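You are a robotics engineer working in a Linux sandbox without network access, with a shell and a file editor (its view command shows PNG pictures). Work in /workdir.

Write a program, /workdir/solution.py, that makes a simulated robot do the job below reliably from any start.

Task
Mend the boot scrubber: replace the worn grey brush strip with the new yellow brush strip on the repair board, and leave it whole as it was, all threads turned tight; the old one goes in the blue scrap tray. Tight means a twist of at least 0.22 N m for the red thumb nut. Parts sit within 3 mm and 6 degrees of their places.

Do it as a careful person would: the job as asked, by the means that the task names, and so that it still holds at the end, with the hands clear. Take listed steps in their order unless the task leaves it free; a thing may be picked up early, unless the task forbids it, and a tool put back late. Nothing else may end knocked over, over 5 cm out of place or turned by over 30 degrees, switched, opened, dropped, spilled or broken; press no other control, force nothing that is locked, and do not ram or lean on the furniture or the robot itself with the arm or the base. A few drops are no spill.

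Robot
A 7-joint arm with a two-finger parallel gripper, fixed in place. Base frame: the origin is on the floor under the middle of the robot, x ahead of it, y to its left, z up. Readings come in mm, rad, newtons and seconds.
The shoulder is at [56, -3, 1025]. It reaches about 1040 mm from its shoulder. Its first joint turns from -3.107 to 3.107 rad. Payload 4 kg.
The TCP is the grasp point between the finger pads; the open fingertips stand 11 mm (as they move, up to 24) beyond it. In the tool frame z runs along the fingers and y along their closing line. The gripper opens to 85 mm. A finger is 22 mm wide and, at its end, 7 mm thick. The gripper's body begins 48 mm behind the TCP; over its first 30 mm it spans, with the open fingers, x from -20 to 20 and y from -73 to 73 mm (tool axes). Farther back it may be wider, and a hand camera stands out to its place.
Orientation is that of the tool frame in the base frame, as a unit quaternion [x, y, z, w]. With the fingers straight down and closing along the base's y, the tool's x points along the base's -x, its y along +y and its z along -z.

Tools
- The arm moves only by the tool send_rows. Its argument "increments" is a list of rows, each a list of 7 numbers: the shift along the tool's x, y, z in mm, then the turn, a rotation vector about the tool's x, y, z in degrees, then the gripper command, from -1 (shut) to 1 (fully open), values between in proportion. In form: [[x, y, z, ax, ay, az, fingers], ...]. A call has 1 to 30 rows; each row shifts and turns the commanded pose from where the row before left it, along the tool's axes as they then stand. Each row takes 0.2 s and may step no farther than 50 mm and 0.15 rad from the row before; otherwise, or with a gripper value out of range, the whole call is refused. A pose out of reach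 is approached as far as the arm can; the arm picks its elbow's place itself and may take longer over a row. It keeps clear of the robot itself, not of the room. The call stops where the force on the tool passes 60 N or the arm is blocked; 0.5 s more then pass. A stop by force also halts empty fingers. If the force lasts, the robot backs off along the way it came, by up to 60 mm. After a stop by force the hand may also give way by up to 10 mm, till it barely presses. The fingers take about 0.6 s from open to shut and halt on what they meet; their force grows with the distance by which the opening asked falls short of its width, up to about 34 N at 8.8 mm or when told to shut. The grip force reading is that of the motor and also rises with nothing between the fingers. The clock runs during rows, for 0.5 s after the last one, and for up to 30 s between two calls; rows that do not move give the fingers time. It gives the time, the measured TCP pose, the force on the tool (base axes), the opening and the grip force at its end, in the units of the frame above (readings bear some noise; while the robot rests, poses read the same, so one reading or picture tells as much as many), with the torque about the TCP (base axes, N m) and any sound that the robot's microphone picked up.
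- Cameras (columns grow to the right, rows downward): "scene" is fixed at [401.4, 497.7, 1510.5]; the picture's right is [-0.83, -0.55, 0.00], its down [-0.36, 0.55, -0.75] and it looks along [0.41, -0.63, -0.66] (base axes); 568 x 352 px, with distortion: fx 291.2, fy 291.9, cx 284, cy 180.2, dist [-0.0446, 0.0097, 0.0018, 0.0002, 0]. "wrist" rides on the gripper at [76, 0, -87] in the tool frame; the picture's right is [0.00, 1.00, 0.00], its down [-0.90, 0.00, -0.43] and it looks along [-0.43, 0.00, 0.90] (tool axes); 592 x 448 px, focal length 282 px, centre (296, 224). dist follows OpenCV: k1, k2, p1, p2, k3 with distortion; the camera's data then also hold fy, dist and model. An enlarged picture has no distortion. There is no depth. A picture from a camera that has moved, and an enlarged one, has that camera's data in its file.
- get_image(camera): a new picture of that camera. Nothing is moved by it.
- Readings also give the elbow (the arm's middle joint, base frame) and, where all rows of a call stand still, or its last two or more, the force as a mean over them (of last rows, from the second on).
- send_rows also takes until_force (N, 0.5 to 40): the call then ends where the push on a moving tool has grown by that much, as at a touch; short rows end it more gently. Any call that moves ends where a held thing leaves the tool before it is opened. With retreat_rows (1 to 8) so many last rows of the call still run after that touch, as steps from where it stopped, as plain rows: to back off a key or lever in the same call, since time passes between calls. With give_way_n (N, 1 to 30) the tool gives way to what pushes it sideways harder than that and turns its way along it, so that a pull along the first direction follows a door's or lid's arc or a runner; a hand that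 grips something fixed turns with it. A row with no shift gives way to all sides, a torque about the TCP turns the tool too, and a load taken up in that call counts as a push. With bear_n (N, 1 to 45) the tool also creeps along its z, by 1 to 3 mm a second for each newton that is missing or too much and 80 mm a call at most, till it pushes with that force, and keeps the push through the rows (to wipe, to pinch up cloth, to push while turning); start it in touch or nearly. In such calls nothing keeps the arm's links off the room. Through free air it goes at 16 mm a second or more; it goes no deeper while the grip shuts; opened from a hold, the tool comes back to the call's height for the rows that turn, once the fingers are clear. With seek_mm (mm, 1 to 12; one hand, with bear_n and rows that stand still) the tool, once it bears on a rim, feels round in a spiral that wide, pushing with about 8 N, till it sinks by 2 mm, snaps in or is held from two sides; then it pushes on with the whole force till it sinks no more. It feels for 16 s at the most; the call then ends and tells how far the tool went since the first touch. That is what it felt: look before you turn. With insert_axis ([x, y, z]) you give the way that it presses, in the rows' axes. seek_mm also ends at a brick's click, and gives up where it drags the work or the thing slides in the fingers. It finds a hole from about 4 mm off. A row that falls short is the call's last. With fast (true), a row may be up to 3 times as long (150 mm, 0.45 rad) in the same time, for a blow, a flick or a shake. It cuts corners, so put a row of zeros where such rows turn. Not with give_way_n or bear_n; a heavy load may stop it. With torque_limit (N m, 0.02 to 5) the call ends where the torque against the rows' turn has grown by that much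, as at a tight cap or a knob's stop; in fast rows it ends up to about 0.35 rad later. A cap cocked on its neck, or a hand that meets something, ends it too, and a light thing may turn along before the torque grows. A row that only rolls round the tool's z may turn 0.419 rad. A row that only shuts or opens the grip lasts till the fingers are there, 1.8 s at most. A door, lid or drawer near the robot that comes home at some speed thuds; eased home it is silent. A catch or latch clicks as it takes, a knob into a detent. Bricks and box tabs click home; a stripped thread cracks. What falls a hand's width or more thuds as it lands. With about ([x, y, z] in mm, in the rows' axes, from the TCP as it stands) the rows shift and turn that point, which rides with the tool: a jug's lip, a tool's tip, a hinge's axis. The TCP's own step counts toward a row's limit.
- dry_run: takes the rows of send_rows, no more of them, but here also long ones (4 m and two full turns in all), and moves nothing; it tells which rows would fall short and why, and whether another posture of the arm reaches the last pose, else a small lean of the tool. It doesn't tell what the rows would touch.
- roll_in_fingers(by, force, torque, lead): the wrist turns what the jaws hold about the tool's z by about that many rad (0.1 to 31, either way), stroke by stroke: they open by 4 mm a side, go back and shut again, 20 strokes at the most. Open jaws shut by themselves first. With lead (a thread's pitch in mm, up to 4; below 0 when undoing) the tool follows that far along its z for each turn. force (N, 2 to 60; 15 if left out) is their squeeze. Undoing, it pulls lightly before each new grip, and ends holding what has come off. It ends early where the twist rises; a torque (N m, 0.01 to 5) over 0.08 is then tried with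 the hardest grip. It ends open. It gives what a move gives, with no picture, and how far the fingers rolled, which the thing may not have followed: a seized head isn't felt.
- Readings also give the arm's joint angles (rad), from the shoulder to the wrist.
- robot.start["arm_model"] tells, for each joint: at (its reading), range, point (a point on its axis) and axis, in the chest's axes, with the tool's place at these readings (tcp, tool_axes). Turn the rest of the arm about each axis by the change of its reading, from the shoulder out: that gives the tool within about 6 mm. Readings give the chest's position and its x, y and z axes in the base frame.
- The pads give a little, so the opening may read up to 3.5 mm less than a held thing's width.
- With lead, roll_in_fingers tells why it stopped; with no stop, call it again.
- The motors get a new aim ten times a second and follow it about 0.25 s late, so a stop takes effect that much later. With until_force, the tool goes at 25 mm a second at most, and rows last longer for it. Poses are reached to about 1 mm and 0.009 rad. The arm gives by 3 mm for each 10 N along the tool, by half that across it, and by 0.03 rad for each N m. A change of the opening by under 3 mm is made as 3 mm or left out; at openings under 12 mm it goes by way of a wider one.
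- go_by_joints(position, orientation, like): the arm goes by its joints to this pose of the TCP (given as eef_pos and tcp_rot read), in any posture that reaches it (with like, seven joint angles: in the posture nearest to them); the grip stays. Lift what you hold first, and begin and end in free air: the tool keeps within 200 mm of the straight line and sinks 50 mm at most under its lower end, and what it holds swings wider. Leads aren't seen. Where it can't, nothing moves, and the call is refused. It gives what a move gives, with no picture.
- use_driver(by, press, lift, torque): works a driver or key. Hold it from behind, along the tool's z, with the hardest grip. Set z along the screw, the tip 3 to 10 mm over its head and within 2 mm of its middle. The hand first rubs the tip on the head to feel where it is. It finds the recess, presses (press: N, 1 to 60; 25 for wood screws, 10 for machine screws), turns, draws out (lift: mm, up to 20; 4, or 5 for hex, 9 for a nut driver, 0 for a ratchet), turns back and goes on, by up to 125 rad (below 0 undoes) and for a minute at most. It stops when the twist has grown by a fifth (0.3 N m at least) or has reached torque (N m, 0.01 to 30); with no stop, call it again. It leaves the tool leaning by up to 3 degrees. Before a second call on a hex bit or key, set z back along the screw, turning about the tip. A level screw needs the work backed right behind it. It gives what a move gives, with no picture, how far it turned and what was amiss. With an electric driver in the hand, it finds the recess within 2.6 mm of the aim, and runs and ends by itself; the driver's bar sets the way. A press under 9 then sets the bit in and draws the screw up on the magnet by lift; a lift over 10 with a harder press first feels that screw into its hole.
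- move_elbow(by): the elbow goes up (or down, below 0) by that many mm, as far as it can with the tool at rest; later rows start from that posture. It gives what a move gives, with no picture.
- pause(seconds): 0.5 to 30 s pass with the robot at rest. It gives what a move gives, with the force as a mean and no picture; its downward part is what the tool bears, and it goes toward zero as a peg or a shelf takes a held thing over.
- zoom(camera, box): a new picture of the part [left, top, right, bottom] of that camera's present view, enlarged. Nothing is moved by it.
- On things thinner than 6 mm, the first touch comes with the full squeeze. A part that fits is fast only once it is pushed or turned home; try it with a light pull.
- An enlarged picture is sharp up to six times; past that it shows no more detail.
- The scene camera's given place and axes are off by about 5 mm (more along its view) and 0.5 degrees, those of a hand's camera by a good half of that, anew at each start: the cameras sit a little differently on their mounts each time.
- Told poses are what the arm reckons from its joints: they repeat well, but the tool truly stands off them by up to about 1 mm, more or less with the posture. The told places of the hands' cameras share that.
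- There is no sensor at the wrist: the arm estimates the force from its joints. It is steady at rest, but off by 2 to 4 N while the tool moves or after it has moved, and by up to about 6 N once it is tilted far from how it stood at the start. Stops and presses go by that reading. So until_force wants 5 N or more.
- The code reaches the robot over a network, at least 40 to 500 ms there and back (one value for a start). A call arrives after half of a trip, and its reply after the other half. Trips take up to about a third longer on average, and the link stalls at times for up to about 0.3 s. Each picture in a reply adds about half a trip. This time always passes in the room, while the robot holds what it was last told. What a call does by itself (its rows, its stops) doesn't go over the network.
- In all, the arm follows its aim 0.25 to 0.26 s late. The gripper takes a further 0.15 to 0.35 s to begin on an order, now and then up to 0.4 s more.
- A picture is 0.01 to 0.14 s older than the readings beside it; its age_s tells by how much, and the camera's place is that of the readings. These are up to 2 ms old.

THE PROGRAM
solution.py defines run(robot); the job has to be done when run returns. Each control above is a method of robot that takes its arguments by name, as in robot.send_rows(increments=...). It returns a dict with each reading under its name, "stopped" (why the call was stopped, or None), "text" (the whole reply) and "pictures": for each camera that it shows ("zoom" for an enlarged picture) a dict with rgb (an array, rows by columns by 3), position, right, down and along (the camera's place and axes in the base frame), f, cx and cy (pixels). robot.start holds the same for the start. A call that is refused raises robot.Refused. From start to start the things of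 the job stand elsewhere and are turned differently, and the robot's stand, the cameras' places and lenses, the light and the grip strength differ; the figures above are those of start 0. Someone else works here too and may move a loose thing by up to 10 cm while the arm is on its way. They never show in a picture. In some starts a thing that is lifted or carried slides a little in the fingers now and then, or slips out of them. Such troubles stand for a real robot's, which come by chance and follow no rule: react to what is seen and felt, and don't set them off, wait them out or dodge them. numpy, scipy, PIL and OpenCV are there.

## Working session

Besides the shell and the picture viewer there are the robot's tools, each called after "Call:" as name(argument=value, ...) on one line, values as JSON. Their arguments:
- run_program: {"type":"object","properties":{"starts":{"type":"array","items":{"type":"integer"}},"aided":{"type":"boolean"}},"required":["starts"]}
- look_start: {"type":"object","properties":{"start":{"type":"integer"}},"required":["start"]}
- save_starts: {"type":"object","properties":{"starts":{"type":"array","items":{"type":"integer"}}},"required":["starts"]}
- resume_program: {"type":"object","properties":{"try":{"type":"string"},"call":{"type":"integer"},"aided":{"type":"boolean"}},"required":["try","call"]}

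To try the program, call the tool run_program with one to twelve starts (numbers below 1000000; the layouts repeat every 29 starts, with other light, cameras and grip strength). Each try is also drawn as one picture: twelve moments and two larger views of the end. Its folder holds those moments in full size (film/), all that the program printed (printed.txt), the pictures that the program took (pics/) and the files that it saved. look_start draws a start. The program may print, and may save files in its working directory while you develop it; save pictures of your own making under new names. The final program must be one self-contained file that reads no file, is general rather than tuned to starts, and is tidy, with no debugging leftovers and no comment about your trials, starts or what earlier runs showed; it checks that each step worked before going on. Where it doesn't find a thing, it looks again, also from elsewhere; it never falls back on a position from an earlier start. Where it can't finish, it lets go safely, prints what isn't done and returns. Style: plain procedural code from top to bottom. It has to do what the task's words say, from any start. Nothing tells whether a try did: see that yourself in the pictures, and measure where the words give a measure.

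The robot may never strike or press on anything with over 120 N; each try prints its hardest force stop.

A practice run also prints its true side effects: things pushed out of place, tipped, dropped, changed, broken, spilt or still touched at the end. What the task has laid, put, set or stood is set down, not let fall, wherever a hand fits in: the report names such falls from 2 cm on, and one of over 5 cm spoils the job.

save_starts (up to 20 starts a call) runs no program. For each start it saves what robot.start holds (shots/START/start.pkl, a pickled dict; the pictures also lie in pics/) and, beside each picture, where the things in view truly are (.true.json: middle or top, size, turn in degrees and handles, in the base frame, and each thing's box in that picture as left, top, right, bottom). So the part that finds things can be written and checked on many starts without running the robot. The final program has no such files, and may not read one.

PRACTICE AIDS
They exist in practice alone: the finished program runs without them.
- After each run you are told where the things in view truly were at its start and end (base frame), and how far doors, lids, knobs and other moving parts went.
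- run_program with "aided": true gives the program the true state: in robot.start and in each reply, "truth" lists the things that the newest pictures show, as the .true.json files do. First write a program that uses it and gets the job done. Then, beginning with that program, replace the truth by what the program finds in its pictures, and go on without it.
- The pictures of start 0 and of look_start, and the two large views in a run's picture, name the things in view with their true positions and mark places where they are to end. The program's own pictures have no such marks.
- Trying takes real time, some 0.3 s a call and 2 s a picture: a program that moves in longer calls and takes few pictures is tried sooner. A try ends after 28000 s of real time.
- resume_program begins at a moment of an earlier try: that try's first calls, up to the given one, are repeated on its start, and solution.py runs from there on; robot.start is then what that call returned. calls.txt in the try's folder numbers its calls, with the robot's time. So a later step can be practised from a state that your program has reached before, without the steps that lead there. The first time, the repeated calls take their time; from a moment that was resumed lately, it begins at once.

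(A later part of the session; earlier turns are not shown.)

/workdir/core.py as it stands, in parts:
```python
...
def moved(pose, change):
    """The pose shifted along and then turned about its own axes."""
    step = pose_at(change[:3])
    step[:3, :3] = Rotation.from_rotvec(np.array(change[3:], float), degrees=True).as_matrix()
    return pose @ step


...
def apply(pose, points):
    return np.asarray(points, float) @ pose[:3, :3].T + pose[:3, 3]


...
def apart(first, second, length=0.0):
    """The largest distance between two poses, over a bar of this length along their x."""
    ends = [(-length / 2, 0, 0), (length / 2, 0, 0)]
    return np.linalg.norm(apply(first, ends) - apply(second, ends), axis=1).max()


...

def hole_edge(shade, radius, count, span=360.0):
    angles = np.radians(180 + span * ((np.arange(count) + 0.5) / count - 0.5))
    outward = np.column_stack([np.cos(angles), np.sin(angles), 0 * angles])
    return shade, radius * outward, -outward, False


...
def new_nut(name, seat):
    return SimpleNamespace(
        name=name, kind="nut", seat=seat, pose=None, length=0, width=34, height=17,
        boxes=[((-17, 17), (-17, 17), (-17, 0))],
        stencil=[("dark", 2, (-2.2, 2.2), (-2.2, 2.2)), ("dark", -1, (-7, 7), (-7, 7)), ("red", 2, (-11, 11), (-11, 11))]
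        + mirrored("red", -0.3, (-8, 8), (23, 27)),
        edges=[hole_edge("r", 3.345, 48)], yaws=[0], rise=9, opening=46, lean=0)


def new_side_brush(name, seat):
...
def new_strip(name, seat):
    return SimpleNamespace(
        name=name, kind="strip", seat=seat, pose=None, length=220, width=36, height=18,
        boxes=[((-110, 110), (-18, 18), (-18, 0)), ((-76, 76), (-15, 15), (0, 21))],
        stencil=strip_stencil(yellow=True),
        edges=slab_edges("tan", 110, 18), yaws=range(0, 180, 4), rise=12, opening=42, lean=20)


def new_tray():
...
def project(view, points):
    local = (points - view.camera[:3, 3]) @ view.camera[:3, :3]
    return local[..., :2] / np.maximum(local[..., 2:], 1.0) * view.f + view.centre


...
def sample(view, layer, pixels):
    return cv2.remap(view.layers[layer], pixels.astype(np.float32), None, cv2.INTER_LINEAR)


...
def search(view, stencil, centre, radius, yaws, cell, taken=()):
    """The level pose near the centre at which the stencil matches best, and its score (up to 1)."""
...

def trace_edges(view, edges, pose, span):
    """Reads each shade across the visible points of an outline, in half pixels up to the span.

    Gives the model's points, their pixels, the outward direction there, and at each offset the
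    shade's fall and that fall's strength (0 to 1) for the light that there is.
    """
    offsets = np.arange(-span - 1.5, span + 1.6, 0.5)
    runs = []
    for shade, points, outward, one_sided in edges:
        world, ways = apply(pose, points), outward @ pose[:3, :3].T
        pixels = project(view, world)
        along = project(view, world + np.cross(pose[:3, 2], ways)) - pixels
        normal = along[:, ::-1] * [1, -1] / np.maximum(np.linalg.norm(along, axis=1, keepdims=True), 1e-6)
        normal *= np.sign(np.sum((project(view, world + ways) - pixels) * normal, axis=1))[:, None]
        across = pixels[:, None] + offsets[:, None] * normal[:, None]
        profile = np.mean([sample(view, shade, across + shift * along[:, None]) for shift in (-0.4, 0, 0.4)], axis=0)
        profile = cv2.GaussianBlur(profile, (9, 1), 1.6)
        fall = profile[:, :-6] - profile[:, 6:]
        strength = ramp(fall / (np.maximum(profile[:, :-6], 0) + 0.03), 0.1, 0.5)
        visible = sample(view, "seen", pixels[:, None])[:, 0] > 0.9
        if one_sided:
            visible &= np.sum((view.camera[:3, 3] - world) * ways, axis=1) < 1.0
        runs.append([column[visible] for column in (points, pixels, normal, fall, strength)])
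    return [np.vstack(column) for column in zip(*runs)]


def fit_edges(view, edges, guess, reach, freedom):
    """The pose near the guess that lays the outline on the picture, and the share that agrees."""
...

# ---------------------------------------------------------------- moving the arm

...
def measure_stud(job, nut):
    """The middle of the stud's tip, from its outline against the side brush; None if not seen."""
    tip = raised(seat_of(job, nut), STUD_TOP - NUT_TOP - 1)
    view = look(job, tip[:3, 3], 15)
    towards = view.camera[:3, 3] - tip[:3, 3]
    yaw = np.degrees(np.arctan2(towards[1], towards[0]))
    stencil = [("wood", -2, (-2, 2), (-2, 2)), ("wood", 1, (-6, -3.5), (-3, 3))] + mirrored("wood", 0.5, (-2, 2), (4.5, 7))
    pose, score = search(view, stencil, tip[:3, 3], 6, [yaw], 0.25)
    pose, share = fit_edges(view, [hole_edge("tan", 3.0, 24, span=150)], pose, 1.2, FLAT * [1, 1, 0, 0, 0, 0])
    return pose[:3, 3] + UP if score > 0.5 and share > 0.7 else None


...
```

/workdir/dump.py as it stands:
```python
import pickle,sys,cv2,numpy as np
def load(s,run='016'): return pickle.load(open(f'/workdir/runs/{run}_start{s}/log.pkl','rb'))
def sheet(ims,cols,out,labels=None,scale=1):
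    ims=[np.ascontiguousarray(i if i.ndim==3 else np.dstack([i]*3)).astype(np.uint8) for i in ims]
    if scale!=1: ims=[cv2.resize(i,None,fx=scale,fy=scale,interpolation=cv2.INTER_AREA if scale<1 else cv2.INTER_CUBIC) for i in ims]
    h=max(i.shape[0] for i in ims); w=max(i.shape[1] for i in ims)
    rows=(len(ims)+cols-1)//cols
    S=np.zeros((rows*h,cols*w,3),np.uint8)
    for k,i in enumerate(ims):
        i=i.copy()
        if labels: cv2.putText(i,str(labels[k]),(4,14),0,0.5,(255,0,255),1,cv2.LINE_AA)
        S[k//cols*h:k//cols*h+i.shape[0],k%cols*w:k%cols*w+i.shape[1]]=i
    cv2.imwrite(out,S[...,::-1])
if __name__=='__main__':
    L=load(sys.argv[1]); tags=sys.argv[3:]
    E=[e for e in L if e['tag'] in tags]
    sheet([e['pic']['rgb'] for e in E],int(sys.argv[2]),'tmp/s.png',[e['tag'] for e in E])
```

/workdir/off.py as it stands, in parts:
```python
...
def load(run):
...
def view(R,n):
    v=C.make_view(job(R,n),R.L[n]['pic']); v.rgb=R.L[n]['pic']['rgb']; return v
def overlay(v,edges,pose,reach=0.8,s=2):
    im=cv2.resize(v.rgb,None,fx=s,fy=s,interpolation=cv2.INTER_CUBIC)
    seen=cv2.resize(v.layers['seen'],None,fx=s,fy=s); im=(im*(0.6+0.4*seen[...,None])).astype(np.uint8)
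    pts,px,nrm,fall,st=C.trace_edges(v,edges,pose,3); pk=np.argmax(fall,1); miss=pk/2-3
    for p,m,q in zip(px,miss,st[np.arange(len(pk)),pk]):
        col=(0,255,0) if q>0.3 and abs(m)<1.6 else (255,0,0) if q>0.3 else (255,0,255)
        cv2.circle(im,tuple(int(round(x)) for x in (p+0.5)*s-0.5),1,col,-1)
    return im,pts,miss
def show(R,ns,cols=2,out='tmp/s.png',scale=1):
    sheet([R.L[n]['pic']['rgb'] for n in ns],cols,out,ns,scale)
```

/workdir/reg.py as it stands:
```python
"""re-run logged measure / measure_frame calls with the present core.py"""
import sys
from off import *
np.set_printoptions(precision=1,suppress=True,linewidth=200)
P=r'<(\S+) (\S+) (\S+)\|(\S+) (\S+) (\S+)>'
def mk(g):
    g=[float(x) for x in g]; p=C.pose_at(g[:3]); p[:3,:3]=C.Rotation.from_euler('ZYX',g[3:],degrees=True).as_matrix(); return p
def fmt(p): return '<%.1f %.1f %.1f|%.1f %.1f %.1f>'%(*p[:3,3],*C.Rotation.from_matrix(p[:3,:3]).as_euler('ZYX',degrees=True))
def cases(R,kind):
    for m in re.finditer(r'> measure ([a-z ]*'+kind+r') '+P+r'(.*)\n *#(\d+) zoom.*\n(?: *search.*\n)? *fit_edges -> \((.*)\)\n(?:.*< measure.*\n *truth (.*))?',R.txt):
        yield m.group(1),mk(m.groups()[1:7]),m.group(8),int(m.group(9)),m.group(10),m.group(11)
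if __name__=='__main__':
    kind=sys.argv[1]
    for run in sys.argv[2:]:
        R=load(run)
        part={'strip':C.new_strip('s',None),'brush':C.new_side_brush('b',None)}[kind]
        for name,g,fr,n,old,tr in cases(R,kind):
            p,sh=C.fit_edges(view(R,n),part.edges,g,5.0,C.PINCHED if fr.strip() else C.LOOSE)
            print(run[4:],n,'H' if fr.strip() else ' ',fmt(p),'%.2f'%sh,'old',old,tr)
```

```bash
cd /workdir; sed -i 's/visible = sample(view, "seen", pixels\[:, None\])\[:, 0\] > 0.9/visible = sample(view, "seen", np.stack([pixels, pixels + 3 * normal], axis=1)).min(axis=1) > 0.9/' core.py; cat > tmp/r3.py <<'E'
import sys; sys.path.insert(0,'/workdir'); sys.path.insert(0,'/workdir/tmp')
from reg import *
import glob, core_v2 as O
from multiprocessing import Pool
cv2.setNumThreads(1)
def one(run):
    run=run.split('/')[-1]; R=load(run); out=[]; rng=np.random.default_rng(1)
    for kind,part in (('strip',C.new_strip('s',None)),('brush',C.new_side_brush('b',None)),('tray',C.new_tray())):
        for name,g,fr,n,old,tr in cases(R,kind):
            f=C.LYING if kind=='tray' else C.PINCHED if fr.strip() else C.LOOSE
            v=view(R,n); p,sh=C.fit_edges(v,part.edges,g,5.0,f)
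            o=mk(re.match(P,old).groups()); osh=float(old.split(',')[-1])
            if sh<0.8 or (osh>0.8 and C.apart(p,o,100)>1.5): print(run[4:],n,name,fmt(p),'%.2f'%sh,'old',old,tr)
            if sh<0.8: continue
            for k in range(2):
                d=rng.uniform(-1,1,6)*[3.5,3.5,4,0,4,1.5]*(f>2)
                if fr.strip(): d[1]=0
                g2=C.moved(p,d); a,sa=C.fit_edges(v,part.edges,g2,5.0,f); b,sb=O.fit_edges(v,part.edges,g2,5.0,f)
                out.append((kind,C.apart(a,p,100),sa,C.apart(b,p,100),sb))
    for m in re.finditer(r'> (measure [a-z ]*nut|measure_stud).*\n *#(\d+) zoom.*\n *search -> \('+P+r',(.*)\)\n *fit_edges -> \('+P+r',(.*)\)',R.txt):
        G=m.groups(); n=int(G[1]); g=mk(G[2:8]); o=mk(G[9:15]); osh=float(G[15])
        if 'stud' in G[0]: p,sh=C.fit_edges(view(R,n),[C.hole_edge("tan",3.0,24,span=150)],g,1.2,C.FLAT*[1,1,0,0,0,0]); kind='stud'
        else: p,sh=C.fit_edges(view(R,n),C.new_nut('n',None).edges,g,1.5,C.ROUND); kind='nut'
        if (sh>0.8)!=(osh>0.8) or (osh>0.7 and C.apart(p,o)>(0.3 if kind=='stud' else 1)): print(run[4:],n,kind,fmt(p),'%.2f'%sh,'old',fmt(o),osh,G[8])
        if osh>0.7: out.append((kind,C.apart(p,o),sh,0,osh))
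    return out
if __name__=='__main__':
    out=sum(Pool(4).map(one,sorted(glob.glob('/workdir/runs/%s_*'%sys.argv[1]))),[])
    for kind in ('strip','brush','tray','nut','stud'):
        a=np.array([o[1:] for o in out if o[0]==kind])
        print(kind,len(a),'new bad %d (accepted %d) med %.2f'%((a[:,0]>1.5).sum(),((a[:,0]>1.5)&(a[:,1]>0.7)).sum(),np.median(a[:,0])),'old bad %d (accepted %d)'%((a[:,2]>1.5).sum(),((a[:,2]>1.5)&(a[:,3]>0.7)).sum()),'share',np.percentile(a[:,1],[0,5,50])*100,np.percentile(a[:,3],[0,5,50])*100)
E
nproc; time OMP_NUM_THREADS=1 python3 tmp/r3.py 022 | cut -c1-200 | tail -60
```

```text
2
start4 314 right side brush <656.5 -378.3 897.7|-0.5 -0.0 0.0> 0.35 old <656.8 -384.2 832.7|-0.6 -0.2 0.0>,1.00 [657.0, -374.0, 795.0] 89.0 0 [759.0, 831.0]
start4 6 nut <700.4 -292.8 859.7|-0.2 -1.1 20.2> 0.69 old <697.8 -284.4 878.2|0.0 0.1 -0.4> 1.0 0.93
start4 8 nut <700.4 -284.4 875.3|0.0 -0.0 -0.1> 1.00 old <698.7 -284.0 878.8|0.0 0.0 -0.1> 1.0 0.47
start4 10 nut <700.3 -284.4 875.5|0.0 -0.0 -0.2> 1.00 old <698.7 -283.8 879.3|0.0 0.1 -0.1> 1.0 0.77
start4 12 nut <700.0 -284.4 875.6|-0.0 -0.1 0.0> 1.00 old <699.6 -284.4 879.7|0.0 0.0 -0.1> 1.0 0.86
start4 14 nut <700.1 -284.7 875.4|-0.0 0.0 -0.0> 1.00 old <700.6 -284.5 879.4|0.0 0.0 0.1> 1.0 0.87
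start4 16 nut <700.3 -284.5 875.6|0.0 -0.1 -0.2> 1.00 old <700.3 -284.1 879.7|0.0 0.0 -0.3> 1.0 0.84
start4 18 nut <700.1 -93.9 874.2|-0.0 -0.1 0.2> 1.00 old <698.9 -93.4 878.0|0.0 0.1 0.3> 1.0 0.90
start4 20 nut <700.2 -94.5 874.6|-0.0 0.1 -0.3> 1.00 old <698.4 -94.1 878.1|0.0 0.1 -0.2> 1.0 0.48
start4 22 nut <700.0 -94.5 875.3|0.0 0.1 0.1> 1.00 old <698.4 -94.0 879.1|0.0 0.3 0.1> 1.0 0.70
start4 24 nut <700.3 -94.6 875.4|-0.0 -0.1 0.0> 1.00 old <699.9 -94.6 879.5|0.0 0.0 0.0> 1.0 0.86
start4 26 nut <700.1 -94.4 875.4|0.0 0.2 0.1> 1.00 old <700.6 -94.3 879.5|0.0 0.1 0.2> 1.0 0.86
start4 28 nut <700.2 -94.4 875.6|0.0 -0.0 -0.1> 1.00 old <700.1 -94.0 879.7|0.0 0.1 -0.1> 1.0 0.89
start4 623 stud <701.1 -94.1 866.1|0.0 0.0 0.0> 0.75 old <701.1 -94.5 866.1|0.0 0.0 0.0> 0.75 1.00
start1 230 worn strip <575.9 237.4 903.0|-179.8 0.8 -0.2> 0.96 old <576.8 236.0 916.3|-178.9 -6.4 -0.3>,0.88 [575.0, 237.0, 905.0] 0.0 0 [887.0, 924.0]
start1 243 worn strip <737.1 -97.1 902.8|89.8 1.6 -0.2> 0.80 old <737.2 -97.0 902.1|89.7 2.1 -0.2>,0.74 [736.0, -97.0, 904.0] -90.0 1 [884.0, 924.0]
start1 279 worn strip <576.7 237.0 780.8|-179.7 0.3 0.0> 1.00 old <577.3 237.1 781.7|-179.7 -0.6 -0.0>,1.00 [576.0, 237.0, 781.0] 0.0 0 [763.0, 800.0]
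start1 6 nut <600.6 -134.9 873.8|0.0 -0.0 -0.7> 1.00 old <599.2 -134.3 875.4|0.0 0.2 -0.7> 1.0 0.93
start1 8 nut <600.1 -135.0 875.2|-0.0 -0.0 0.4> 1.00 old <598.8 -134.4 876.6|0.0 0.0 0.3> 1.0 0.50
start1 10 nut <600.8 -134.9 874.7|0.0 -0.4 -0.3> 1.00 old <600.0 -134.3 876.5|-0.0 -0.2 -0.3> 1.0 0.77
start1 12 nut <600.3 -135.0 874.1|0.0 -0.1 -0.2> 1.00 old <599.7 -134.8 876.0|-0.0 -0.1 -0.4> 1.0 0.86
start1 14 nut <600.4 -135.0 874.5|-0.0 0.1 -0.0> 1.00 old <601.0 -135.0 876.4|0.0 0.2 0.2> 1.0 0.86
start1 16 nut <600.7 -134.8 874.5|0.0 -0.3 -0.3> 1.00 old <600.7 -134.3 876.2|0.0 0.0 -0.3> 1.0 0.83
start1 18 nut <600.7 55.2 873.7|-0.0 -0.2 0.5> 1.00 old <599.6 55.8 875.2|0.0 0.1 0.5> 1.0 0.82
start1 20 nut <600.6 54.9 874.5|0.0 0.1 0.2> 1.00 old <599.3 55.4 876.1|-0.0 0.1 0.1> 1.0 0.50
start1 22 nut <600.3 55.0 874.7|0.0 -0.4 -0.6> 1.00 old <599.6 55.6 876.5|0.0 -0.2 -0.6> 1.0 0.82
start1 24 nut <600.5 54.9 874.3|-0.0 0.1 -0.1> 1.00 old <599.9 55.0 876.2|0.0 0.1 -0.3> 1.0 0.85
start1 26 nut <600.5 55.1 874.2|0.0 0.2 0.3> 1.00 old <601.1 55.2 876.0|0.0 0.3 0.5> 1.0 0.84
start1 28 nut <600.5 55.0 874.5|0.0 -0.2 -0.3> 1.00 old <600.5 55.6 876.2|0.0 0.0 -0.3> 1.0 0.73
start26 237 worn strip <625.8 237.9 900.0|179.6 0.9 0.1> 0.91 old <624.9 237.8 905.0|179.7 -0.9 0.1>,0.82 [625.0, 237.0, 903.0] 0.0 1 [883.0, 922.0]
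start26 246 worn strip <625.2 238.4 782.0|-179.9 0.7 -0.0> 1.00 old <625.7 238.5 782.9|-179.9 -0.1 0.0>,1.00 [626.0, 238.0, 781.0] 0.0 0 [763.0, 800.0]
start26 6 nut <650.6 -135.4 873.8|0.0 -0.2 -0.6> 1.00 old <651.6 -137.0 873.3|0.0 -0.2 -0.7> 1.0 0.91
start26 8 nut <650.7 -134.9 874.4|0.0 0.0 0.0> 1.00 old <651.4 -136.5 873.4|0.0 0.0 0.0> 1.0 0.47
start26 10 nut <650.4 -134.6 875.4|-0.0 0.3 -0.1> 1.00 old <651.0 -136.0 874.5|-0.0 0.3 -0.2> 1.0 0.58
start26 12 nut <650.5 -134.8 875.1|-0.0 0.0 -0.1> 1.00 old <651.8 -134.8 874.1|-0.0 -0.1 -0.1> 1.0 0.88
start26 14 nut <650.4 -134.7 875.0|-0.0 -0.1 0.0> 1.00 old <649.2 -135.1 874.0|0.0 0.0 0.0> 1.0 0.85
start26 16 nut <650.6 -134.5 875.3|0.0 -0.0 -0.1> 1.00 old <650.8 -135.8 874.3|0.0 -0.1 -0.2> 1.0 0.75
start26 18 nut <650.4 55.9 874.1|-0.0 -0.4 0.6> 1.00 old <650.8 54.3 873.1|0.0 -0.4 0.5> 1.0 0.79
start26 20 nut <650.2 55.6 873.9|-0.0 -0.1 0.1> 1.00 old <650.9 54.0 873.1|0.0 -0.1 0.1> 1.0 0.45
start26 22 nut <650.4 55.2 875.0|-0.0 0.3 -0.3> 1.00 old <651.0 53.8 874.2|0.0 0.2 -0.4> 1.0 0.69
start26 24 nut <650.3 55.1 874.9|0.0 -0.1 -0.0> 1.00 old <651.7 55.2 873.9|0.0 -0.1 0.0> 1.0 0.88
start26 26 nut <650.2 55.4 875.0|-0.0 0.1 -0.1> 1.00 old <649.0 55.0 874.1|0.0 0.1 -0.1> 1.0 0.85
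start26 28 nut <650.3 55.3 875.1|-0.0 0.1 -0.1> 1.00 old <650.6 54.0 874.2|0.0 0.1 -0.2> 1.0 0.83
start9 6 nut <649.9 -235.3 873.9|-0.0 0.0 -0.6> 1.00 old <649.3 -234.4 873.4|0.0 0.3 -1.0> 1.0 0.93
start9 8 nut <650.1 -235.0 873.9|-0.0 -0.1 0.0> 1.00 old <648.8 -234.1 872.6|0.0 0.0 0.0> 1.0 0.49
start9 10 nut <650.0 -235.1 875.2|-0.0 0.1 -0.3> 1.00 old <649.4 -233.8 874.1|0.0 0.3 -0.5> 1.0 0.91
start9 12 nut <649.9 -234.9 875.0|0.0 0.1 0.0> 1.00 old <648.2 -235.5 874.2|0.0 -0.1 -0.3> 1.0 0.87
start9 14 nut <650.1 -235.0 874.8|0.0 0.0 0.0> 1.00 old <651.4 -233.8 874.0|0.0 0.4 0.3> 1.0 0.87
start9 16 nut <650.2 -234.9 875.2|-0.0 0.0 -0.1> 1.00 old <649.3 -233.2 874.2|0.0 0.3 -0.3> 1.0 0.91
start9 18 nut <649.9 -44.4 873.4|0.0 0.0 0.5> 1.00 old <647.9 -43.5 871.2|0.0 0.3 0.1> 1.0 0.86
start9 20 nut <650.1 -44.9 873.8|0.0 -0.2 -0.2> 1.00 old <648.8 -44.0 872.4|0.0 -0.2 -0.1> 1.0 0.48
start9 22 nut <650.1 -45.0 874.8|-0.0 0.3 -0.4> 1.00 old <649.5 -43.7 873.8|0.0 0.6 -0.7> 1.0 0.79
start9 24 nut <650.1 -44.9 874.6|-0.0 0.0 -0.2> 1.00 old <648.5 -45.5 873.8|0.0 -0.1 -0.5> 1.0 0.85
start9 26 nut <649.9 -44.8 874.8|0.0 -0.0 -0.0> 1.00 old <651.2 -43.7 874.0|0.0 0.3 0.2> 1.0 0.87
start9 28 nut <650.0 -44.8 874.9|-0.0 0.1 -0.4> 1.00 old <649.1 -43.1 874.0|0.0 0.3 -0.6> 1.0 0.91
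strip 380 new bad 43 (accepted 39) med 0.01 old bad 19 (accepted 19) share [62.5 81.2 98.3] [62.5 74.6 92.6]
brush 432 new bad 6 (accepted 6) med 0.01 old bad 3 (accepted 3) share [ 80.7  91.2 100. ] [ 76.   90.4 100. ]
tray 26 new bad 2 (accepted 2) med 0.01 old bad 2 (accepted 2) share [81.6 82.7 96.2] [82.7 84.3 96.2]
nut 732 new bad 143 (accepted 136) med 0.06 old bad 0 (accepted 0) share [ 10.4 100.  100. ] [100. 100. 100.]
stud 35 new bad 0 (accepted 0) med 0.07 old bad 0 (accepted 0) share [70.8 73.8 79.2] [71. 71. 75.]
real	0m31.341s
user	0m57.744s
sys	0m2.126s
```

```bash
cd /workdir; cat > tmp/r4.py <<'E'
import sys; sys.path.insert(0,'/workdir'); sys.path.insert(0,'/workdir/tmp')
from reg import *
import glob, core_v2 as O
from multiprocessing import Pool
cv2.setNumThreads(1)
def one(run):
    run=run.split('/')[-1]; R=load(run); out=[]; rng=np.random.default_rng(1)
    for kind,part in (('strip',C.new_strip('s',None)),('brush',C.new_side_brush('b',None))):
        for name,g,fr,n,old,tr in cases(R,kind):
            f=C.LYING if kind=='tray' else C.PINCHED if fr.strip() else C.LOOSE
            v=view(R,n); p,sh=C.fit_edges(v,part.edges,g,5.0,f)
            if sh<0.8: continue
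            for k in range(2):
                d=rng.uniform(-1,1,6)*[3.5,3.5,4,0,4,1.5]*(f>2)
                if fr.strip(): d[1]=0
                g2=C.moved(p,d); a,sa=C.fit_edges(v,part.edges,g2,5.0,f); b,sb=O.fit_edges(v,part.edges,g2,5.0,f)
                out.append((kind,C.apart(a,p,100),sa,C.apart(b,p,100),sb))
                if C.apart(a,p,100)>3 and len(sys.argv)>2: print(run[4:],n,bool(fr.strip()),d,fmt(p),'%.2f'%sh,fmt(a),'%.2f'%sa)
    return out
if __name__=='__main__':
    out=sum(Pool(2).map(one,sorted(glob.glob('/workdir/runs/%s_*'%sys.argv[1]))),[])
    for kind in ('strip','brush'):
        a=np.array([o[1:] for o in out if o[0]==kind])
        print(kind,len(a),'new',[(a[:,0]>t).sum() for t in (0.5,1.5,3,6)],'old',[(a[:,2]>t).sum() for t in (0.5,1.5,3,6)])
E
OMP_NUM_THREADS=1 python3 tmp/r4.py 022 v| cut -c1-200 | tail -30
```

```text
start12 245 False [-2.2 -2.9  2.8  0.   3.  -0.1] <626.6 239.3 782.7|179.9 0.2 -0.0> 1.00 <624.9 239.3 777.3|179.9 -0.4 -0.0> 0.89
start17 253 False [ 3.2  1.6  0.3 -0.  -2.7  1.4] <723.2 -89.7 786.6|89.9 -0.0 0.0> 1.00 <723.2 -86.5 786.5|89.9 -0.1 0.0> 0.85
start17 233 False [ 3.3 -0.7 -1.6  0.  -3.   0.7] <750.0 4.7 857.9|179.9 0.2 0.0> 1.00 <746.8 4.7 857.9|179.9 0.2 0.0> 0.85
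start22 226 False [ 3.2  1.6  0.3 -0.  -2.7  1.4] <674.2 -190.3 786.6|90.0 -0.1 -0.0> 1.00 <674.2 -187.1 786.5|90.0 -0.1 -0.0> 0.84
start23 255 False [ 3.2  1.6  0.3 -0.  -2.7  1.4] <573.5 -139.6 786.0|90.0 0.1 -0.0> 0.97 <573.5 -136.4 786.0|90.0 0.1 0.0> 0.82
start23 272 True [-2.2  0.   2.8  0.   3.  -0. ] <267.8 -289.9 906.3|90.3 0.3 0.2> 0.89 <267.9 -300.8 906.3|90.3 0.2 0.2> 0.75
start28 232 False [ 3.2  1.6  0.3 -0.  -2.7  1.4] <673.9 -189.2 786.2|90.1 -0.1 -0.0> 0.98 <673.9 -186.0 786.1|90.1 -0.0 -0.0> 0.81
start3 262 False [ 2.6  0.9  2.5 -0.   0.3 -0.9] <469.6 -235.3 779.1|-90.0 -0.9 0.0> 0.98 <468.9 -236.5 781.9|-90.0 -0.9 0.0> 1.00
start3 297 False [-0.8  0.  -3.9 -0.   3.8 -0.6] <471.2 -235.4 778.2|-89.7 -0.8 0.0> 0.96 <472.0 -234.1 774.8|-89.6 -0.7 0.0> 0.98
start3 308 False [-1.   1.8 -3.8 -0.  -1.  -0.1] <471.5 -234.9 778.2|-89.6 -1.1 0.0> 0.98 <472.5 -233.5 774.4|-89.6 -0.9 -0.0> 0.96
start3 318 False [-2.4  0.1 -2.8  0.  -1.8 -1.1] <471.9 -236.1 778.6|-89.4 -0.2 -0.0> 1.00 <472.7 -234.8 775.4|-89.4 -0.2 -0.0> 0.98
start0 225 False [ 3.2  1.6  0.3 -0.  -2.7  1.4] <623.0 -189.8 785.7|90.0 -0.1 -0.0> 1.00 <623.0 -186.6 785.7|90.0 -0.2 0.0> 0.85
start0 238 False [-2.2 -2.9  2.8  0.   3.  -0.1] <624.5 87.6 780.3|180.0 0.4 -0.0> 1.00 <622.8 87.6 775.1|180.0 -0.2 -0.0> 0.89
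start0 264 False [ 3.3 -0.7 -1.6  0.  -3.   0.7] <624.1 -190.2 785.6|-90.0 0.1 0.1> 0.90 <624.1 -193.5 785.7|-90.0 0.3 0.1> 0.74
start0 288 True [-3.2  0.  -2.5  0.  -0.4  0. ] <622.6 -189.7 810.0|-89.5 -0.2 -0.3> 0.90 <622.5 -186.5 809.9|-89.5 -0.2 -0.3> 0.70
start0 188 False [-3.  -3.1 -2.3 -0.   3.9 -1.5] <650.4 -285.1 857.0|-0.0 -0.0 0.0> 1.00 <647.3 -285.1 857.0|-0.0 0.0 0.0> 0.85
start1 264 False [ 3.5 -1.8 -1.9 -0.  -1.9  0.8] <735.8 -96.1 778.4|90.0 -0.1 0.0> 1.00 <735.8 -92.6 778.5|90.0 0.0 -0.0> 0.87
start1 304 True [-3.2  0.  -2.5  0.  -0.4  0. ] <574.4 -40.4 785.9|-89.7 0.1 -0.1> 0.97 <574.4 -37.3 785.9|-89.8 0.0 -0.1> 0.74
start1 329 False [-2.9 -2.   3.9  0.   2.9 -1.4] <601.2 54.7 857.2|-179.8 -0.0 0.1> 1.00 <605.4 54.7 857.0|-179.8 0.1 0.1> 0.81
start25 232 False [ 3.2  1.6  0.3 -0.  -2.7  1.4] <623.0 -89.4 786.7|90.0 0.1 0.0> 1.00 <623.0 -86.2 786.7|90.0 0.1 0.0> 0.85
start25 245 False [-2.2 -2.9  2.8  0.   3.  -0.1] <625.7 187.7 781.4|-179.8 0.6 0.0> 1.00 <624.3 187.6 776.0|-179.9 -0.4 -0.0> 0.89
start26 233 False [ 3.2  1.6  0.3 -0.  -2.7  1.4] <623.8 -39.6 786.8|90.0 0.0 0.0> 1.00 <623.8 -36.4 786.8|90.0 -0.0 0.0> 0.84
start26 246 False [-2.2 -2.9  2.8  0.   3.  -0.1] <625.2 238.4 782.0|-179.9 0.7 -0.0> 1.00 <623.3 238.3 775.6|-179.9 0.0 -0.0> 0.89
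start26 302 False [-3.  -3.1 -2.3 -0.   3.9 -1.5] <650.9 55.3 858.2|179.8 0.2 0.3> 0.98 <653.9 55.3 858.2|179.8 0.1 0.3> 0.81
start4 230 False [ 3.2  1.6  0.3 -0.  -2.7  1.4] <673.6 -189.1 786.9|90.0 0.2 0.0> 1.00 <673.6 -185.9 786.9|90.0 0.1 0.0> 0.84
start4 243 False [-2.2 -2.9  2.8  0.   3.  -0.1] <676.0 87.6 782.0|-180.0 0.4 0.0> 1.00 <674.3 87.6 776.4|-180.0 -0.4 -0.0> 0.89
start9 319 False [-3.  -3.1 -2.3 -0.   3.9 -1.5] <785.7 -139.2 778.7|-90.0 0.1 -0.0> 0.95 <785.7 -136.2 778.5|-90.0 -0.0 -0.0> 0.79
strip 380 new [np.int64(48), np.int64(43), np.int64(23), np.int64(6)] old [np.int64(28), np.int64(19), np.int64(10), np.int64(0)]
brush 432 new [np.int64(9), np.int64(6), np.int64(4), np.int64(0)] old [np.int64(6), np.int64(3), np.int64(2), np.int64(1)]
```

```bash
cd /workdir; python3 - <<'E'
s=open('core.py').read()
a=s.index('def trace_edges'); b=s.index('# ---------------------------------------------------------------- moving the arm')
new='''def steepest_line(fall):
    """The column in each row that lies on the straight line of most fall, nearer ones preferred."""
    rows, columns = np.arange(len(fall)), np.arange(fall.shape[1])
    lines = np.linspace(*np.meshgrid(columns, columns), len(fall)).reshape(len(fall), -1).round().astype(int)
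    votes = np.sqrt(np.maximum(fall, 0)) * (1 - 0.2 * np.abs(columns / columns.mean() - 1))
    line = lines[:, np.argmax(votes[rows[:, None], lines].sum(axis=0))]
    return np.argmax(fall * (np.abs(columns - line[:, None]) <= 3), axis=1)


def trace_edges(view, edges, pose, reach):
    """Looks across each visible run of an outline for the fall of its shade.

    A row holds the model's point (3), the pixel found (2), the mm that a pixel's step means
    across the edge (2) and whether the fall was sharp.
    """
    rows = [np.zeros((0, 8))]
    for shade, points, outward, one_sided in edges:
        world, ways = apply(pose, points), outward @ pose[:3, :3].T
        pixels = project(view, world)
        along = project(view, world + np.cross(pose[:3, 2], ways)) - pixels
        normal = along[:, ::-1] * [1, -1] / np.maximum(np.linalg.norm(along, axis=1, keepdims=True), 1e-6)
        scale = np.sum((project(view, world + ways) - pixels) * normal, axis=1)
        normal, scale = normal * np.sign(scale)[:, None], np.maximum(np.abs(scale), 1e-3)
        visible = sample(view, "seen", np.stack([pixels, pixels + 4 * normal], axis=1)).min(axis=1) > 0.9
        if one_sided:
            visible &= np.sum((view.camera[:3, 3] - world) * ways, axis=1) < 1.0
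        if visible.sum() < 3:
            continue
        span = np.ceil(min(reach * np.median(scale), 60)) + 4
        offsets = np.arange(-span, span + 0.1, 0.5)
        across = pixels[:, None] + offsets[:, None] * normal[:, None]
        profile = np.mean([sample(view, shade, across + shift * along[:, None]) for shift in (-0.4, 0, 0.4)], axis=0)
        profile = cv2.GaussianBlur(profile, (9, 1), 1.6)
        fall = (profile[:, :-6] - profile[:, 6:]) * visible[:, None]
        peak = steepest_line(fall[:, 1:-1]) + 1
        before, at, after = (fall[np.arange(len(peak)), peak + k] for k in (-1, 0, 1))
        place = offsets[peak + 3] + 0.25 * (before - after) / np.minimum(before - 2 * at + after, -1e-6)
        sharp = (at > 0.008 + 0.2 * np.abs(profile[np.arange(len(peak)), peak])) & (at >= before) & (at >= after)
        rows.append(np.column_stack([points, pixels + place[:, None] * normal, normal / scale[:, None], sharp])[visible])
    return np.vstack(rows)


def fit_edges(view, edges, guess, reach, freedom):
    """The pose near the guess that lays the outline on the picture, and the share that agrees."""
    change = np.zeros(6)
    pixel = np.linalg.norm(guess[:3, 3] - view.camera[:3, 3]) / view.f
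    for width in (reach, reach / 2, min(reach / 2, 0.8)):
        traced = trace_edges(view, edges, moved(guess, change * freedom), width)
        found = traced[traced[:, 7] > 0]
        spread = max(width / 4, 0.6 * pixel)

        def misses(trial):
            pixels = project(view, apply(moved(guess, trial * freedom), found[:, :3]))
            return np.sum((pixels - found[:, 3:5]) * found[:, 5:7], axis=1)

        change = least_squares(lambda trial: np.append(spread * np.arctan(misses(trial) / spread), 0.2 * trial),
                               change).x
    agree = np.abs(misses(change)) < max(min(reach / 5, 0.7), 1.2 * pixel)
    return moved(guess, change * freedom), agree.sum() / max(len(traced), 20)


'''
s=s[:a]+new+s[b:]
s=s.replace('''def hole_edge(shade, radius, count, span=360.0):
    angles = np.radians(180 + span * ((np.arange(count) + 0.5) / count - 0.5))
    outward = np.column_stack([np.cos(angles), np.sin(angles), 0 * angles])
    return shade, radius * outward, -outward, False
''','''def hole_edges(shade, radius, span):
    angles = np.radians(180 + span * ((np.arange(48) + 0.5) / 48 - 0.5))
    outward = np.column_stack([np.cos(angles), np.sin(angles), 0 * angles])
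    return [(shade, radius * arc, -arc, False) for arc in np.split(outward, 6)]
''').replace('edges=[hole_edge("r", 3.345, 48)]','edges=hole_edges("r", 3.345, 360)').replace('[hole_edge("tan", 3.0, 24, span=150)]','hole_edges("tan", 3.0, 150)')
open('core.py','w').write(s)
s=open('off.py').read()
a=s.index('    pts,px,nrm'); b=s.index('def show')
s=s[:a]+'''    t=C.trace_edges(v,edges,pose,reach); px=C.project(v,C.apply(pose,t[:,:3])); miss=np.sum((px-t[:,3:5])*t[:,5:7],1)
    for r,p,m in zip(t,px,miss):
        col=(0,255,0) if r[7] and abs(m)<0.7 else (255,0,0) if r[7] else (255,0,255)
        cv2.circle(im,tuple(int(round(x)) for x in (p+0.5)*s-0.5),1,col,-1)
    return im,t,miss
'''+s[b:]
open('off.py','w').write(s)
s=open('tmp/r3.py').read()
s=s.replace('[C.hole_edge("tan",3.0,24,span=150)]','C.hole_edges("tan",3.0,150)').replace("        if 'stud' in G[0]","        if n<30: continue\n        if 'stud' in G[0]").replace('Pool(4)','Pool(2)')
open('tmp/r3.py','w').write(s)
E
OMP_NUM_THREADS=1 python3 tmp/r4.py 022 v| cut -c1-200 | tail -12;  OMP_NUM_THREADS=1 python3 tmp/r3.py 022 | cut -c1-200 | tail -40
```

```text
start3 229 True [0.7 0.  2.7 0.  0.1 0. ] <623.2 237.7 899.1|-179.0 2.7 -0.1> 0.96 <624.4 238.1 902.0|-179.3 -0.0 -0.1> 0.96
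start3 262 False [ 2.6  0.9  2.5 -0.   0.3 -0.9] <469.6 -235.4 779.2|-90.0 -0.9 0.0> 0.98 <468.9 -236.5 781.9|-90.0 -1.0 0.0> 1.00
start3 297 False [-0.8  0.  -3.9 -0.   3.8 -0.6] <471.1 -235.5 778.4|-89.7 -0.8 0.0> 0.98 <472.0 -234.1 774.9|-89.6 -0.7 0.0> 0.98
start3 308 False [-1.   1.8 -3.8 -0.  -1.  -0.1] <471.6 -235.0 778.2|-89.6 -1.0 0.0> 0.98 <472.5 -233.5 774.5|-89.6 -0.9 -0.0> 0.96
start3 318 False [-2.4  0.1 -2.8  0.  -1.8 -1.1] <471.9 -236.2 778.7|-89.4 -0.2 -0.0> 1.00 <472.7 -234.8 775.6|-89.3 -0.2 -0.0> 0.98
strip 382 new [np.int64(26), np.int64(12), np.int64(5), np.int64(0)] old [np.int64(37), np.int64(21), np.int64(12), np.int64(0)]
brush 434 new [np.int64(1), np.int64(1), np.int64(0), np.int64(0)] old [np.int64(10), np.int64(4), np.int64(2), np.int64(1)]
start0 229 worn strip <625.8 87.9 901.2|179.5 1.1 0.1> 0.94 old <625.4 87.8 906.2|179.7 -1.1 0.1>,0.92 [625.0, 88.0, 904.0] 0.0 0 [885.0, 923.0]
start0 238 worn strip <624.3 87.6 780.3|180.0 0.5 -0.0> 1.00 old <624.9 87.7 781.3|-180.0 -0.1 0.0>,1.00 [625.0, 87.0, 781.0] 0.0 0 [763.0, 800.0]
start0 364 stud <650.8 -285.1 865.2|1.0 0.0 0.0> 0.81 old <650.8 -284.7 865.2|1.0 0.0 0.0> 0.79 0.99
start1 230 worn strip <575.4 237.1 901.3|-179.6 2.2 -0.2> 1.00 old <576.8 236.0 916.3|-178.9 -6.4 -0.3>,0.88 [575.0, 237.0, 905.0] 0.0 0 [887.0, 924.0]
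start1 243 worn strip <737.1 -97.1 903.0|89.8 1.5 -0.2> 0.78 old <737.2 -97.0 902.1|89.7 2.1 -0.2>,0.74 [736.0, -97.0, 904.0] -90.0 1 [884.0, 924.0]
start1 279 worn strip <576.6 237.0 780.8|-179.7 0.4 0.0> 1.00 old <577.3 237.1 781.7|-179.7 -0.6 -0.0>,1.00 [576.0, 237.0, 781.0] 0.0 0 [763.0, 800.0]
start1 448 stud <601.1 54.8 865.0|0.2 0.0 0.0> 0.73 old <601.1 54.5 865.0|0.2 0.0 0.0> 0.75 1.00
start25 236 worn strip <624.4 187.7 901.3|-179.7 2.5 -0.1> 0.96 old <624.3 187.9 906.7|-179.9 -0.3 -0.1>,0.90 [625.0, 188.0, 904.0] 0.0 0 [885.0, 923.0]
start25 245 worn strip <625.6 187.7 781.4|-179.8 0.8 0.0> 1.00 old <626.2 187.8 782.3|-179.8 -0.0 -0.0>,1.00 [626.0, 188.0, 781.0] 0.0 0 [763.0, 800.0]
start25 339 stud <650.3 -185.3 866.3|0.6 0.0 0.0> 0.81 old <650.3 -185.3 866.3|0.6 0.0 0.0> 0.75 1.00
start26 237 worn strip <625.8 237.9 900.0|179.6 0.9 0.1> 0.91 old <624.9 237.8 905.0|179.7 -0.9 0.1>,0.82 [625.0, 237.0, 903.0] 0.0 1 [883.0, 922.0]
start26 246 worn strip <625.1 238.4 781.9|-179.9 0.8 -0.0> 1.00 old <625.7 238.5 782.9|-179.9 -0.1 0.0>,1.00 [626.0, 238.0, 781.0] 0.0 0 [763.0, 800.0]
start26 420 stud <651.3 55.1 865.9|1.0 0.0 0.0> 0.69 old <651.3 54.7 865.9|1.0 0.0 0.0> 0.75 0.99
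start4 234 worn strip <674.7 88.1 900.0|-179.2 2.9 0.4> 1.00 old <674.6 88.4 906.1|-179.4 -0.3 0.4>,0.94 [675.0, 88.0, 904.0] 1.0 0 [885.0, 923.0]
start4 460 stud <700.7 -94.2 866.1|-0.2 0.0 0.0> 0.69 old <700.6 -94.5 866.1|-0.2 0.0 0.0> 0.71 1.00
start4 502 stud <700.8 -94.3 866.1|1.3 0.0 0.0> 0.69 old <700.8 -94.6 866.1|1.3 0.0 0.0> 0.75 0.99
start4 519 stud <700.9 -94.3 866.1|0.9 0.0 0.0> 0.69 old <700.8 -94.7 866.1|0.9 0.0 0.0> 0.79 0.98
start4 557 stud <701.1 -94.1 866.1|1.1 0.0 0.0> 0.69 old <701.1 -94.4 866.1|1.1 0.0 0.0> 0.79 1.00
start4 565 stud <701.1 -94.3 866.1|0.0 0.0 0.0> 0.69 old <701.1 -94.6 866.1|0.0 0.0 0.0> 0.75 0.99
start4 574 stud <701.1 -94.1 866.1|0.3 0.0 0.0> 0.69 old <701.1 -94.4 866.1|0.3 0.0 0.0> 0.75 1.00
start4 623 stud <701.1 -94.1 866.1|0.0 0.0 0.0> 0.69 old <701.1 -94.5 866.1|0.0 0.0 0.0> 0.75 1.00
start4 675 stud <701.1 -94.2 866.1|-0.5 0.0 0.0> 0.71 old <701.1 -94.5 866.1|-0.5 0.0 0.0> 0.75 1.00
start12 236 worn strip <626.1 236.6 903.1|179.9 1.1 -0.0> 0.95 old <625.4 236.4 907.2|-179.9 -0.4 -0.0>,0.92 [626.0, 236.0, 904.0] 0.0 0 [885.0, 923.0]
start17 257 worn strip <725.0 187.1 899.6|-179.7 1.7 0.0> 0.94 old <726.6 185.7 916.0|-178.9 -7.5 -0.0>,0.83 [724.0, 188.0, 902.0] 0.0 0 [883.0, 922.0]
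start22 230 worn strip <669.7 58.6 900.4|174.4 2.4 -0.1> 0.94 old <669.5 59.1 905.8|174.2 -0.2 -0.1>,0.91 [669.0, 59.0, 904.0] -6.0 0 [885.0, 923.0]
start22 239 worn strip <670.7 58.0 781.4|173.7 0.3 0.0> 1.00 old <671.2 58.0 782.2|173.7 -0.4 -0.0>,1.00 [670.0, 58.0, 781.0] -6.0 0 [763.0, 800.0]
start22 300 right side brush <656.5 -383.6 831.8|0.0 -0.1 0.0> 0.58 old <656.5 -383.6 831.8|0.0 -0.1 0.0>,0.58 None
start22 415 stud <701.6 -95.6 865.5|-1.3 0.0 0.0> 0.77 old <701.6 -96.0 865.5|-1.3 0.0 0.0> 0.75 1.00
start23 272 worn strip <267.8 -289.9 906.3|90.3 0.3 0.2> 0.89 old <267.9 -289.4 908.0|90.2 -0.0 0.2>,0.88 [267.0, -289.0, 907.0] -90.0 0 [888.0, 926.0]
start23 279 worn strip <275.8 -286.9 772.5|108.5 0.5 0.1> 0.02 old <272.6 -277.3 799.4|89.6 6.1 -0.0>,0.26 None
start23 199 right side brush <556.5 -331.6 831.7|-0.1 0.1 -0.0> 0.75 old <557.1 -331.6 831.6|-0.1 0.1 -0.0>,1.00 [557.0, -321.0, 795.0] 90.0 0 [759.0, 831.0]
start28 236 worn strip <675.9 88.3 902.9|-179.9 1.1 -0.0> 0.92 old <675.0 88.4 906.4|-179.9 0.1 0.0>,0.97 [675.0, 88.0, 904.0] 0.0 0 [885.0, 924.0]
start28 336 stud <701.0 -284.5 865.5|0.0 0.0 0.0> 0.81 old <701.1 -284.4 865.5|0.0 0.0 0.0> 0.75 0.99
start3 229 worn strip <623.2 237.7 899.1|-179.0 2.7 -0.1> 0.96 old <624.0 236.6 916.4|-178.4 -6.5 -0.1>,0.84 [623.0, 237.0, 904.0] 1.0 0 [885.0, 923.0]
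start3 245 worn strip <476.8 -236.1 876.8|90.2 -0.0 0.0> 0.35 old <477.2 -236.1 882.2|90.6 6.1 0.0>,0.33 None
strip 382 new bad 12 (accepted 12) med 0.01 old bad 21 (accepted 21) share [83.1 89.1 99.1] [62.5 75.  92.6]
brush 434 new bad 1 (accepted 1) med 0.00 old bad 4 (accepted 4) share [ 85.7  91.2 100. ] [ 76.   90.4 100. ]
tray 26 new bad 0 (accepted 0) med 0.01 old bad 0 (accepted 0) share [84.3 84.3 96.2] [82.7 84.3 96.2]
nut 588 new bad 0 (accepted 0) med 0.05 old bad 0 (accepted 0) share [100. 100. 100.] [100. 100. 100.]
stud 35 new bad 0 (accepted 0) med 0.12 old bad 0 (accepted 0) share [68.8 68.8 72.9] [71. 71. 75.]
```

```bash
cd /workdir; cat > tmp/h2.py <<'E'
import sys; sys.path.insert(0,'/workdir')
from reg import *
ims=[];lab=[]
for run,n in (('022_start4',460),('022_start1',448),('022_start28',336),('022_start26',420)):
    R=load(run); m=re.search(r'#%d zoom.*\n *search -> \('%n+P,R.txt); g=mk(m.groups()); E=C.hole_edges("tan",3.0,150); v=view(R,n)
    p,sh=C.fit_edges(v,E,g,1.2,C.FLAT*[1,1,0,0,0,0]); im,t,ms=overlay(v,E,p,0.6,3); c=(C.project(v,p[:3,3])*3).astype(int)
    ims.append(cv2.resize(im[c[1]-168:c[1]+168,c[0]-222:c[0]+222],(592,448))); lab.append(n); print(ms[::2].round(1),t[::2,7])
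part=C.new_side_brush('b',None)
for run,n in (('022_start22',300),('022_start23',199)):
    R=load(run); name,g,fr,n,old,tr=[c for c in cases(R,'brush') if c[3]==n][0]
    v=view(R,n); p,sh=C.fit_edges(v,part.edges,g,5.0,C.LOOSE); im,t,m=overlay(v,part.edges,p,0.8,1); ims.append(im); lab.append(n); print(fmt(g))
sheet(ims,3,'tmp/s.png',lab,1)
E
python3 tmp/h2.py
```

```text
[-0.   0.   0.1  0.1 -0.5 -0.4 -0.3 -0.2 -0.1 -0.1 -0.   0.1  0.1  0.1  0.1  0.  -0.  -0.1 -0.2 -0.3  0.4  0.4  0.3  0.3] [1. 1. 1. 1. 1. 1. 1. 1. 1. 1. 1. 1. 1. 1. 1. 1. 1. 1. 1. 1. 1. 1. 1. 1.]
[-0.   0.1  0.1  0.2 -0.4 -0.3 -0.3 -0.2 -0.1 -0.1 -0.   0.1  0.1  0.1  0.1  0.  -0.  -0.1 -0.1 -0.2  0.4  0.3  0.3  0.2] [1. 1. 1. 1. 1. 1. 1. 1. 1. 1. 1. 1. 1. 1. 1. 1. 1. 1. 1. 1. 1. 1. 1. 1.]
[ 0.3  0.4  0.4  0.4 -0.2 -0.1 -0.1 -0.   0.   0.   0.   0.  -0.  -0.1 -0.1 -0.2  0.2  0.2  0.1  0.1  0.1 -0.  -0.1 -0.1] [1. 1. 1. 1. 1. 1. 1. 1. 1. 1. 1. 1. 1. 1. 1. 1. 1. 1. 1. 1. 1. 1. 1. 1.]
[-0.   0.1  0.1  0.2 -0.5 -0.4 -0.3 -0.2 -0.1 -0.1 -0.   0.   0.1  0.1  0.1  0.  -0.  -0.1 -0.2 -0.3  0.4  0.4  0.3  0.3] [1. 1. 1. 1. 1. 1. 1. 1. 1. 1. 1. 1. 1. 1. 1. 1. 1. 1. 1. 1. 1. 1. 1. 1.]
<656.5 -382.7 831.9|0.1 0.0 0.0>
<557.2 -332.5 918.1|0.0 0.0 0.0>
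```

View /workdir/tmp/s.png

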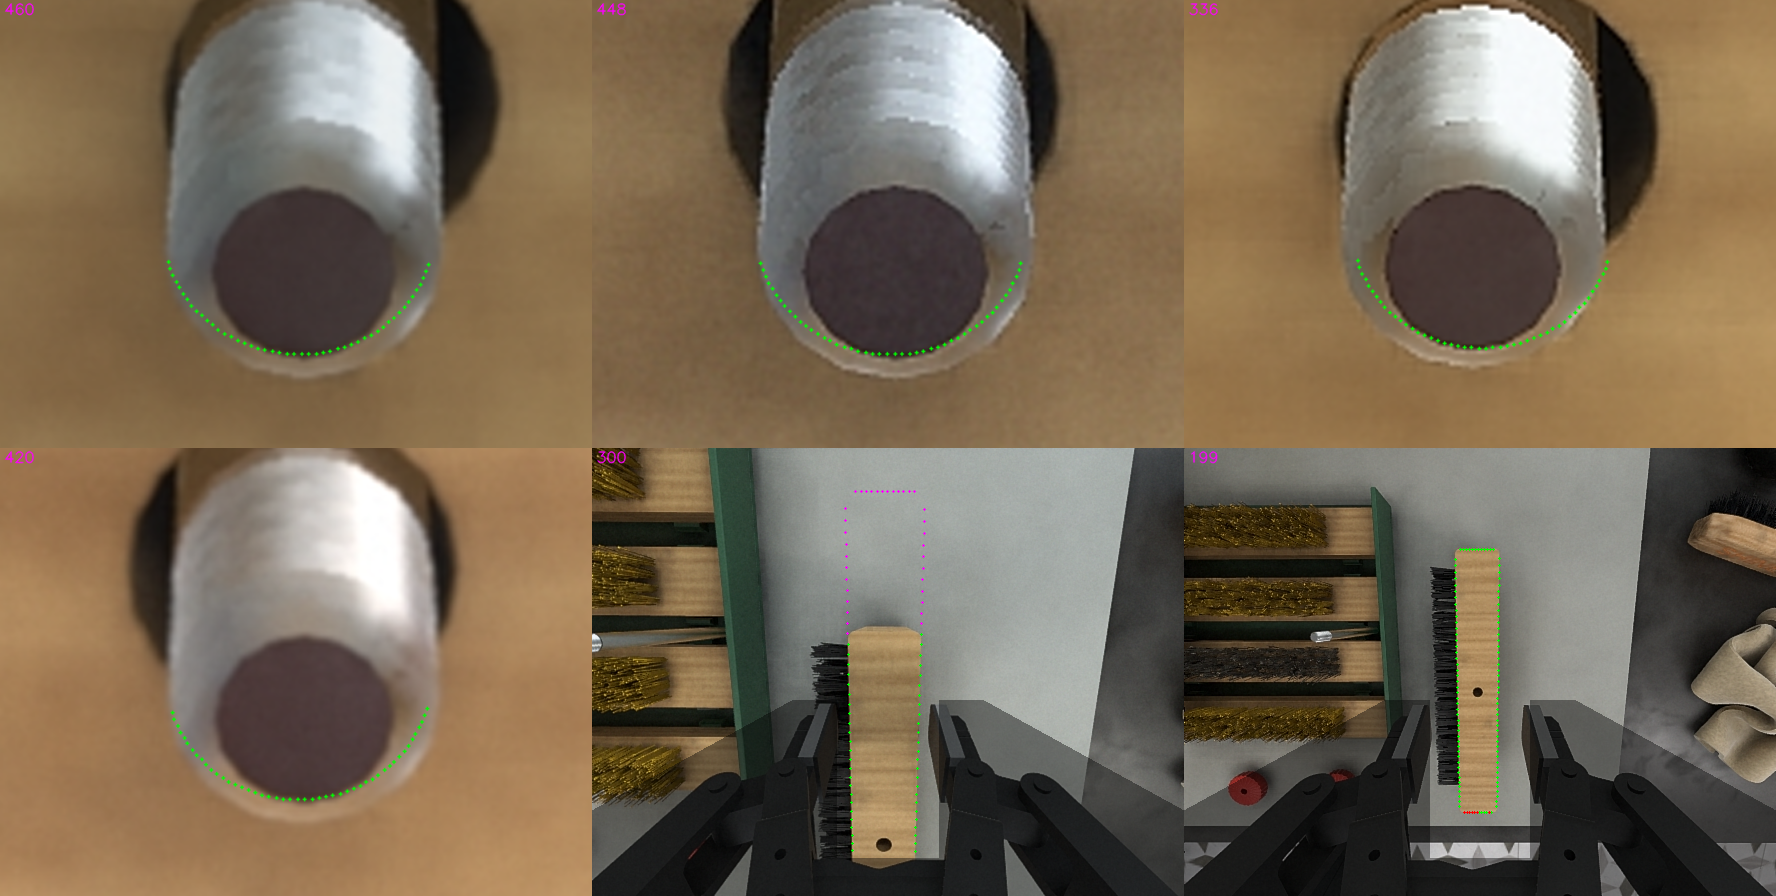

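```bash
cd /workdir; cat > tmp/h3.py <<'E'
import sys; sys.path.insert(0,'/workdir')
from reg import *
import glob
ims=[];lab=[]
for run in sorted(glob.glob('/workdir/runs/02[12]_*')):
    run=run.split('/')[-1]; R=load(run)
    for m in list(re.finditer(r'> measure_stud.*\n *#(\d+) zoom.*\n *search -> \('+P,R.txt))[:2]:
        n=int(m[1]); g=mk(m.groups()[1:]); v=view(R,n)
        c=C.project(v,g[:3,3]).astype(int)
        ims.append(cv2.resize(v.rgb[c[1]-80:c[1]+64,c[0]-72:c[0]+72],(200,200))); lab.append(run[9:]+':%d'%n)
while len(ims)%7: ims.append(0*ims[0])
cv2.imwrite('tmp/s.png',np.vstack([np.hstack(ims[i:i+7]) for i in range(0,len(ims),7)])[...,::-1])
E
python3 tmp/h3.py
```

```text
Traceback (most recent call last):
  File "/workdir/tmp/h3.py", line 6, in <module>
    run=run.split('/')[-1]; R=load(run)
                              ~~~~^^^^^
  File "/workdir/off.py", line 7, in load
    L=pickle.load(open(f'/workdir/runs/{run}/log.pkl','rb'))
                  ~~~~^^^^^^^^^^^^^^^^^^^^^^^^^^^^^^^^^^^^^
FileNotFoundError: [Errno 2] No such file or directory: '/workdir/runs/021_start0/log.pkl'
```

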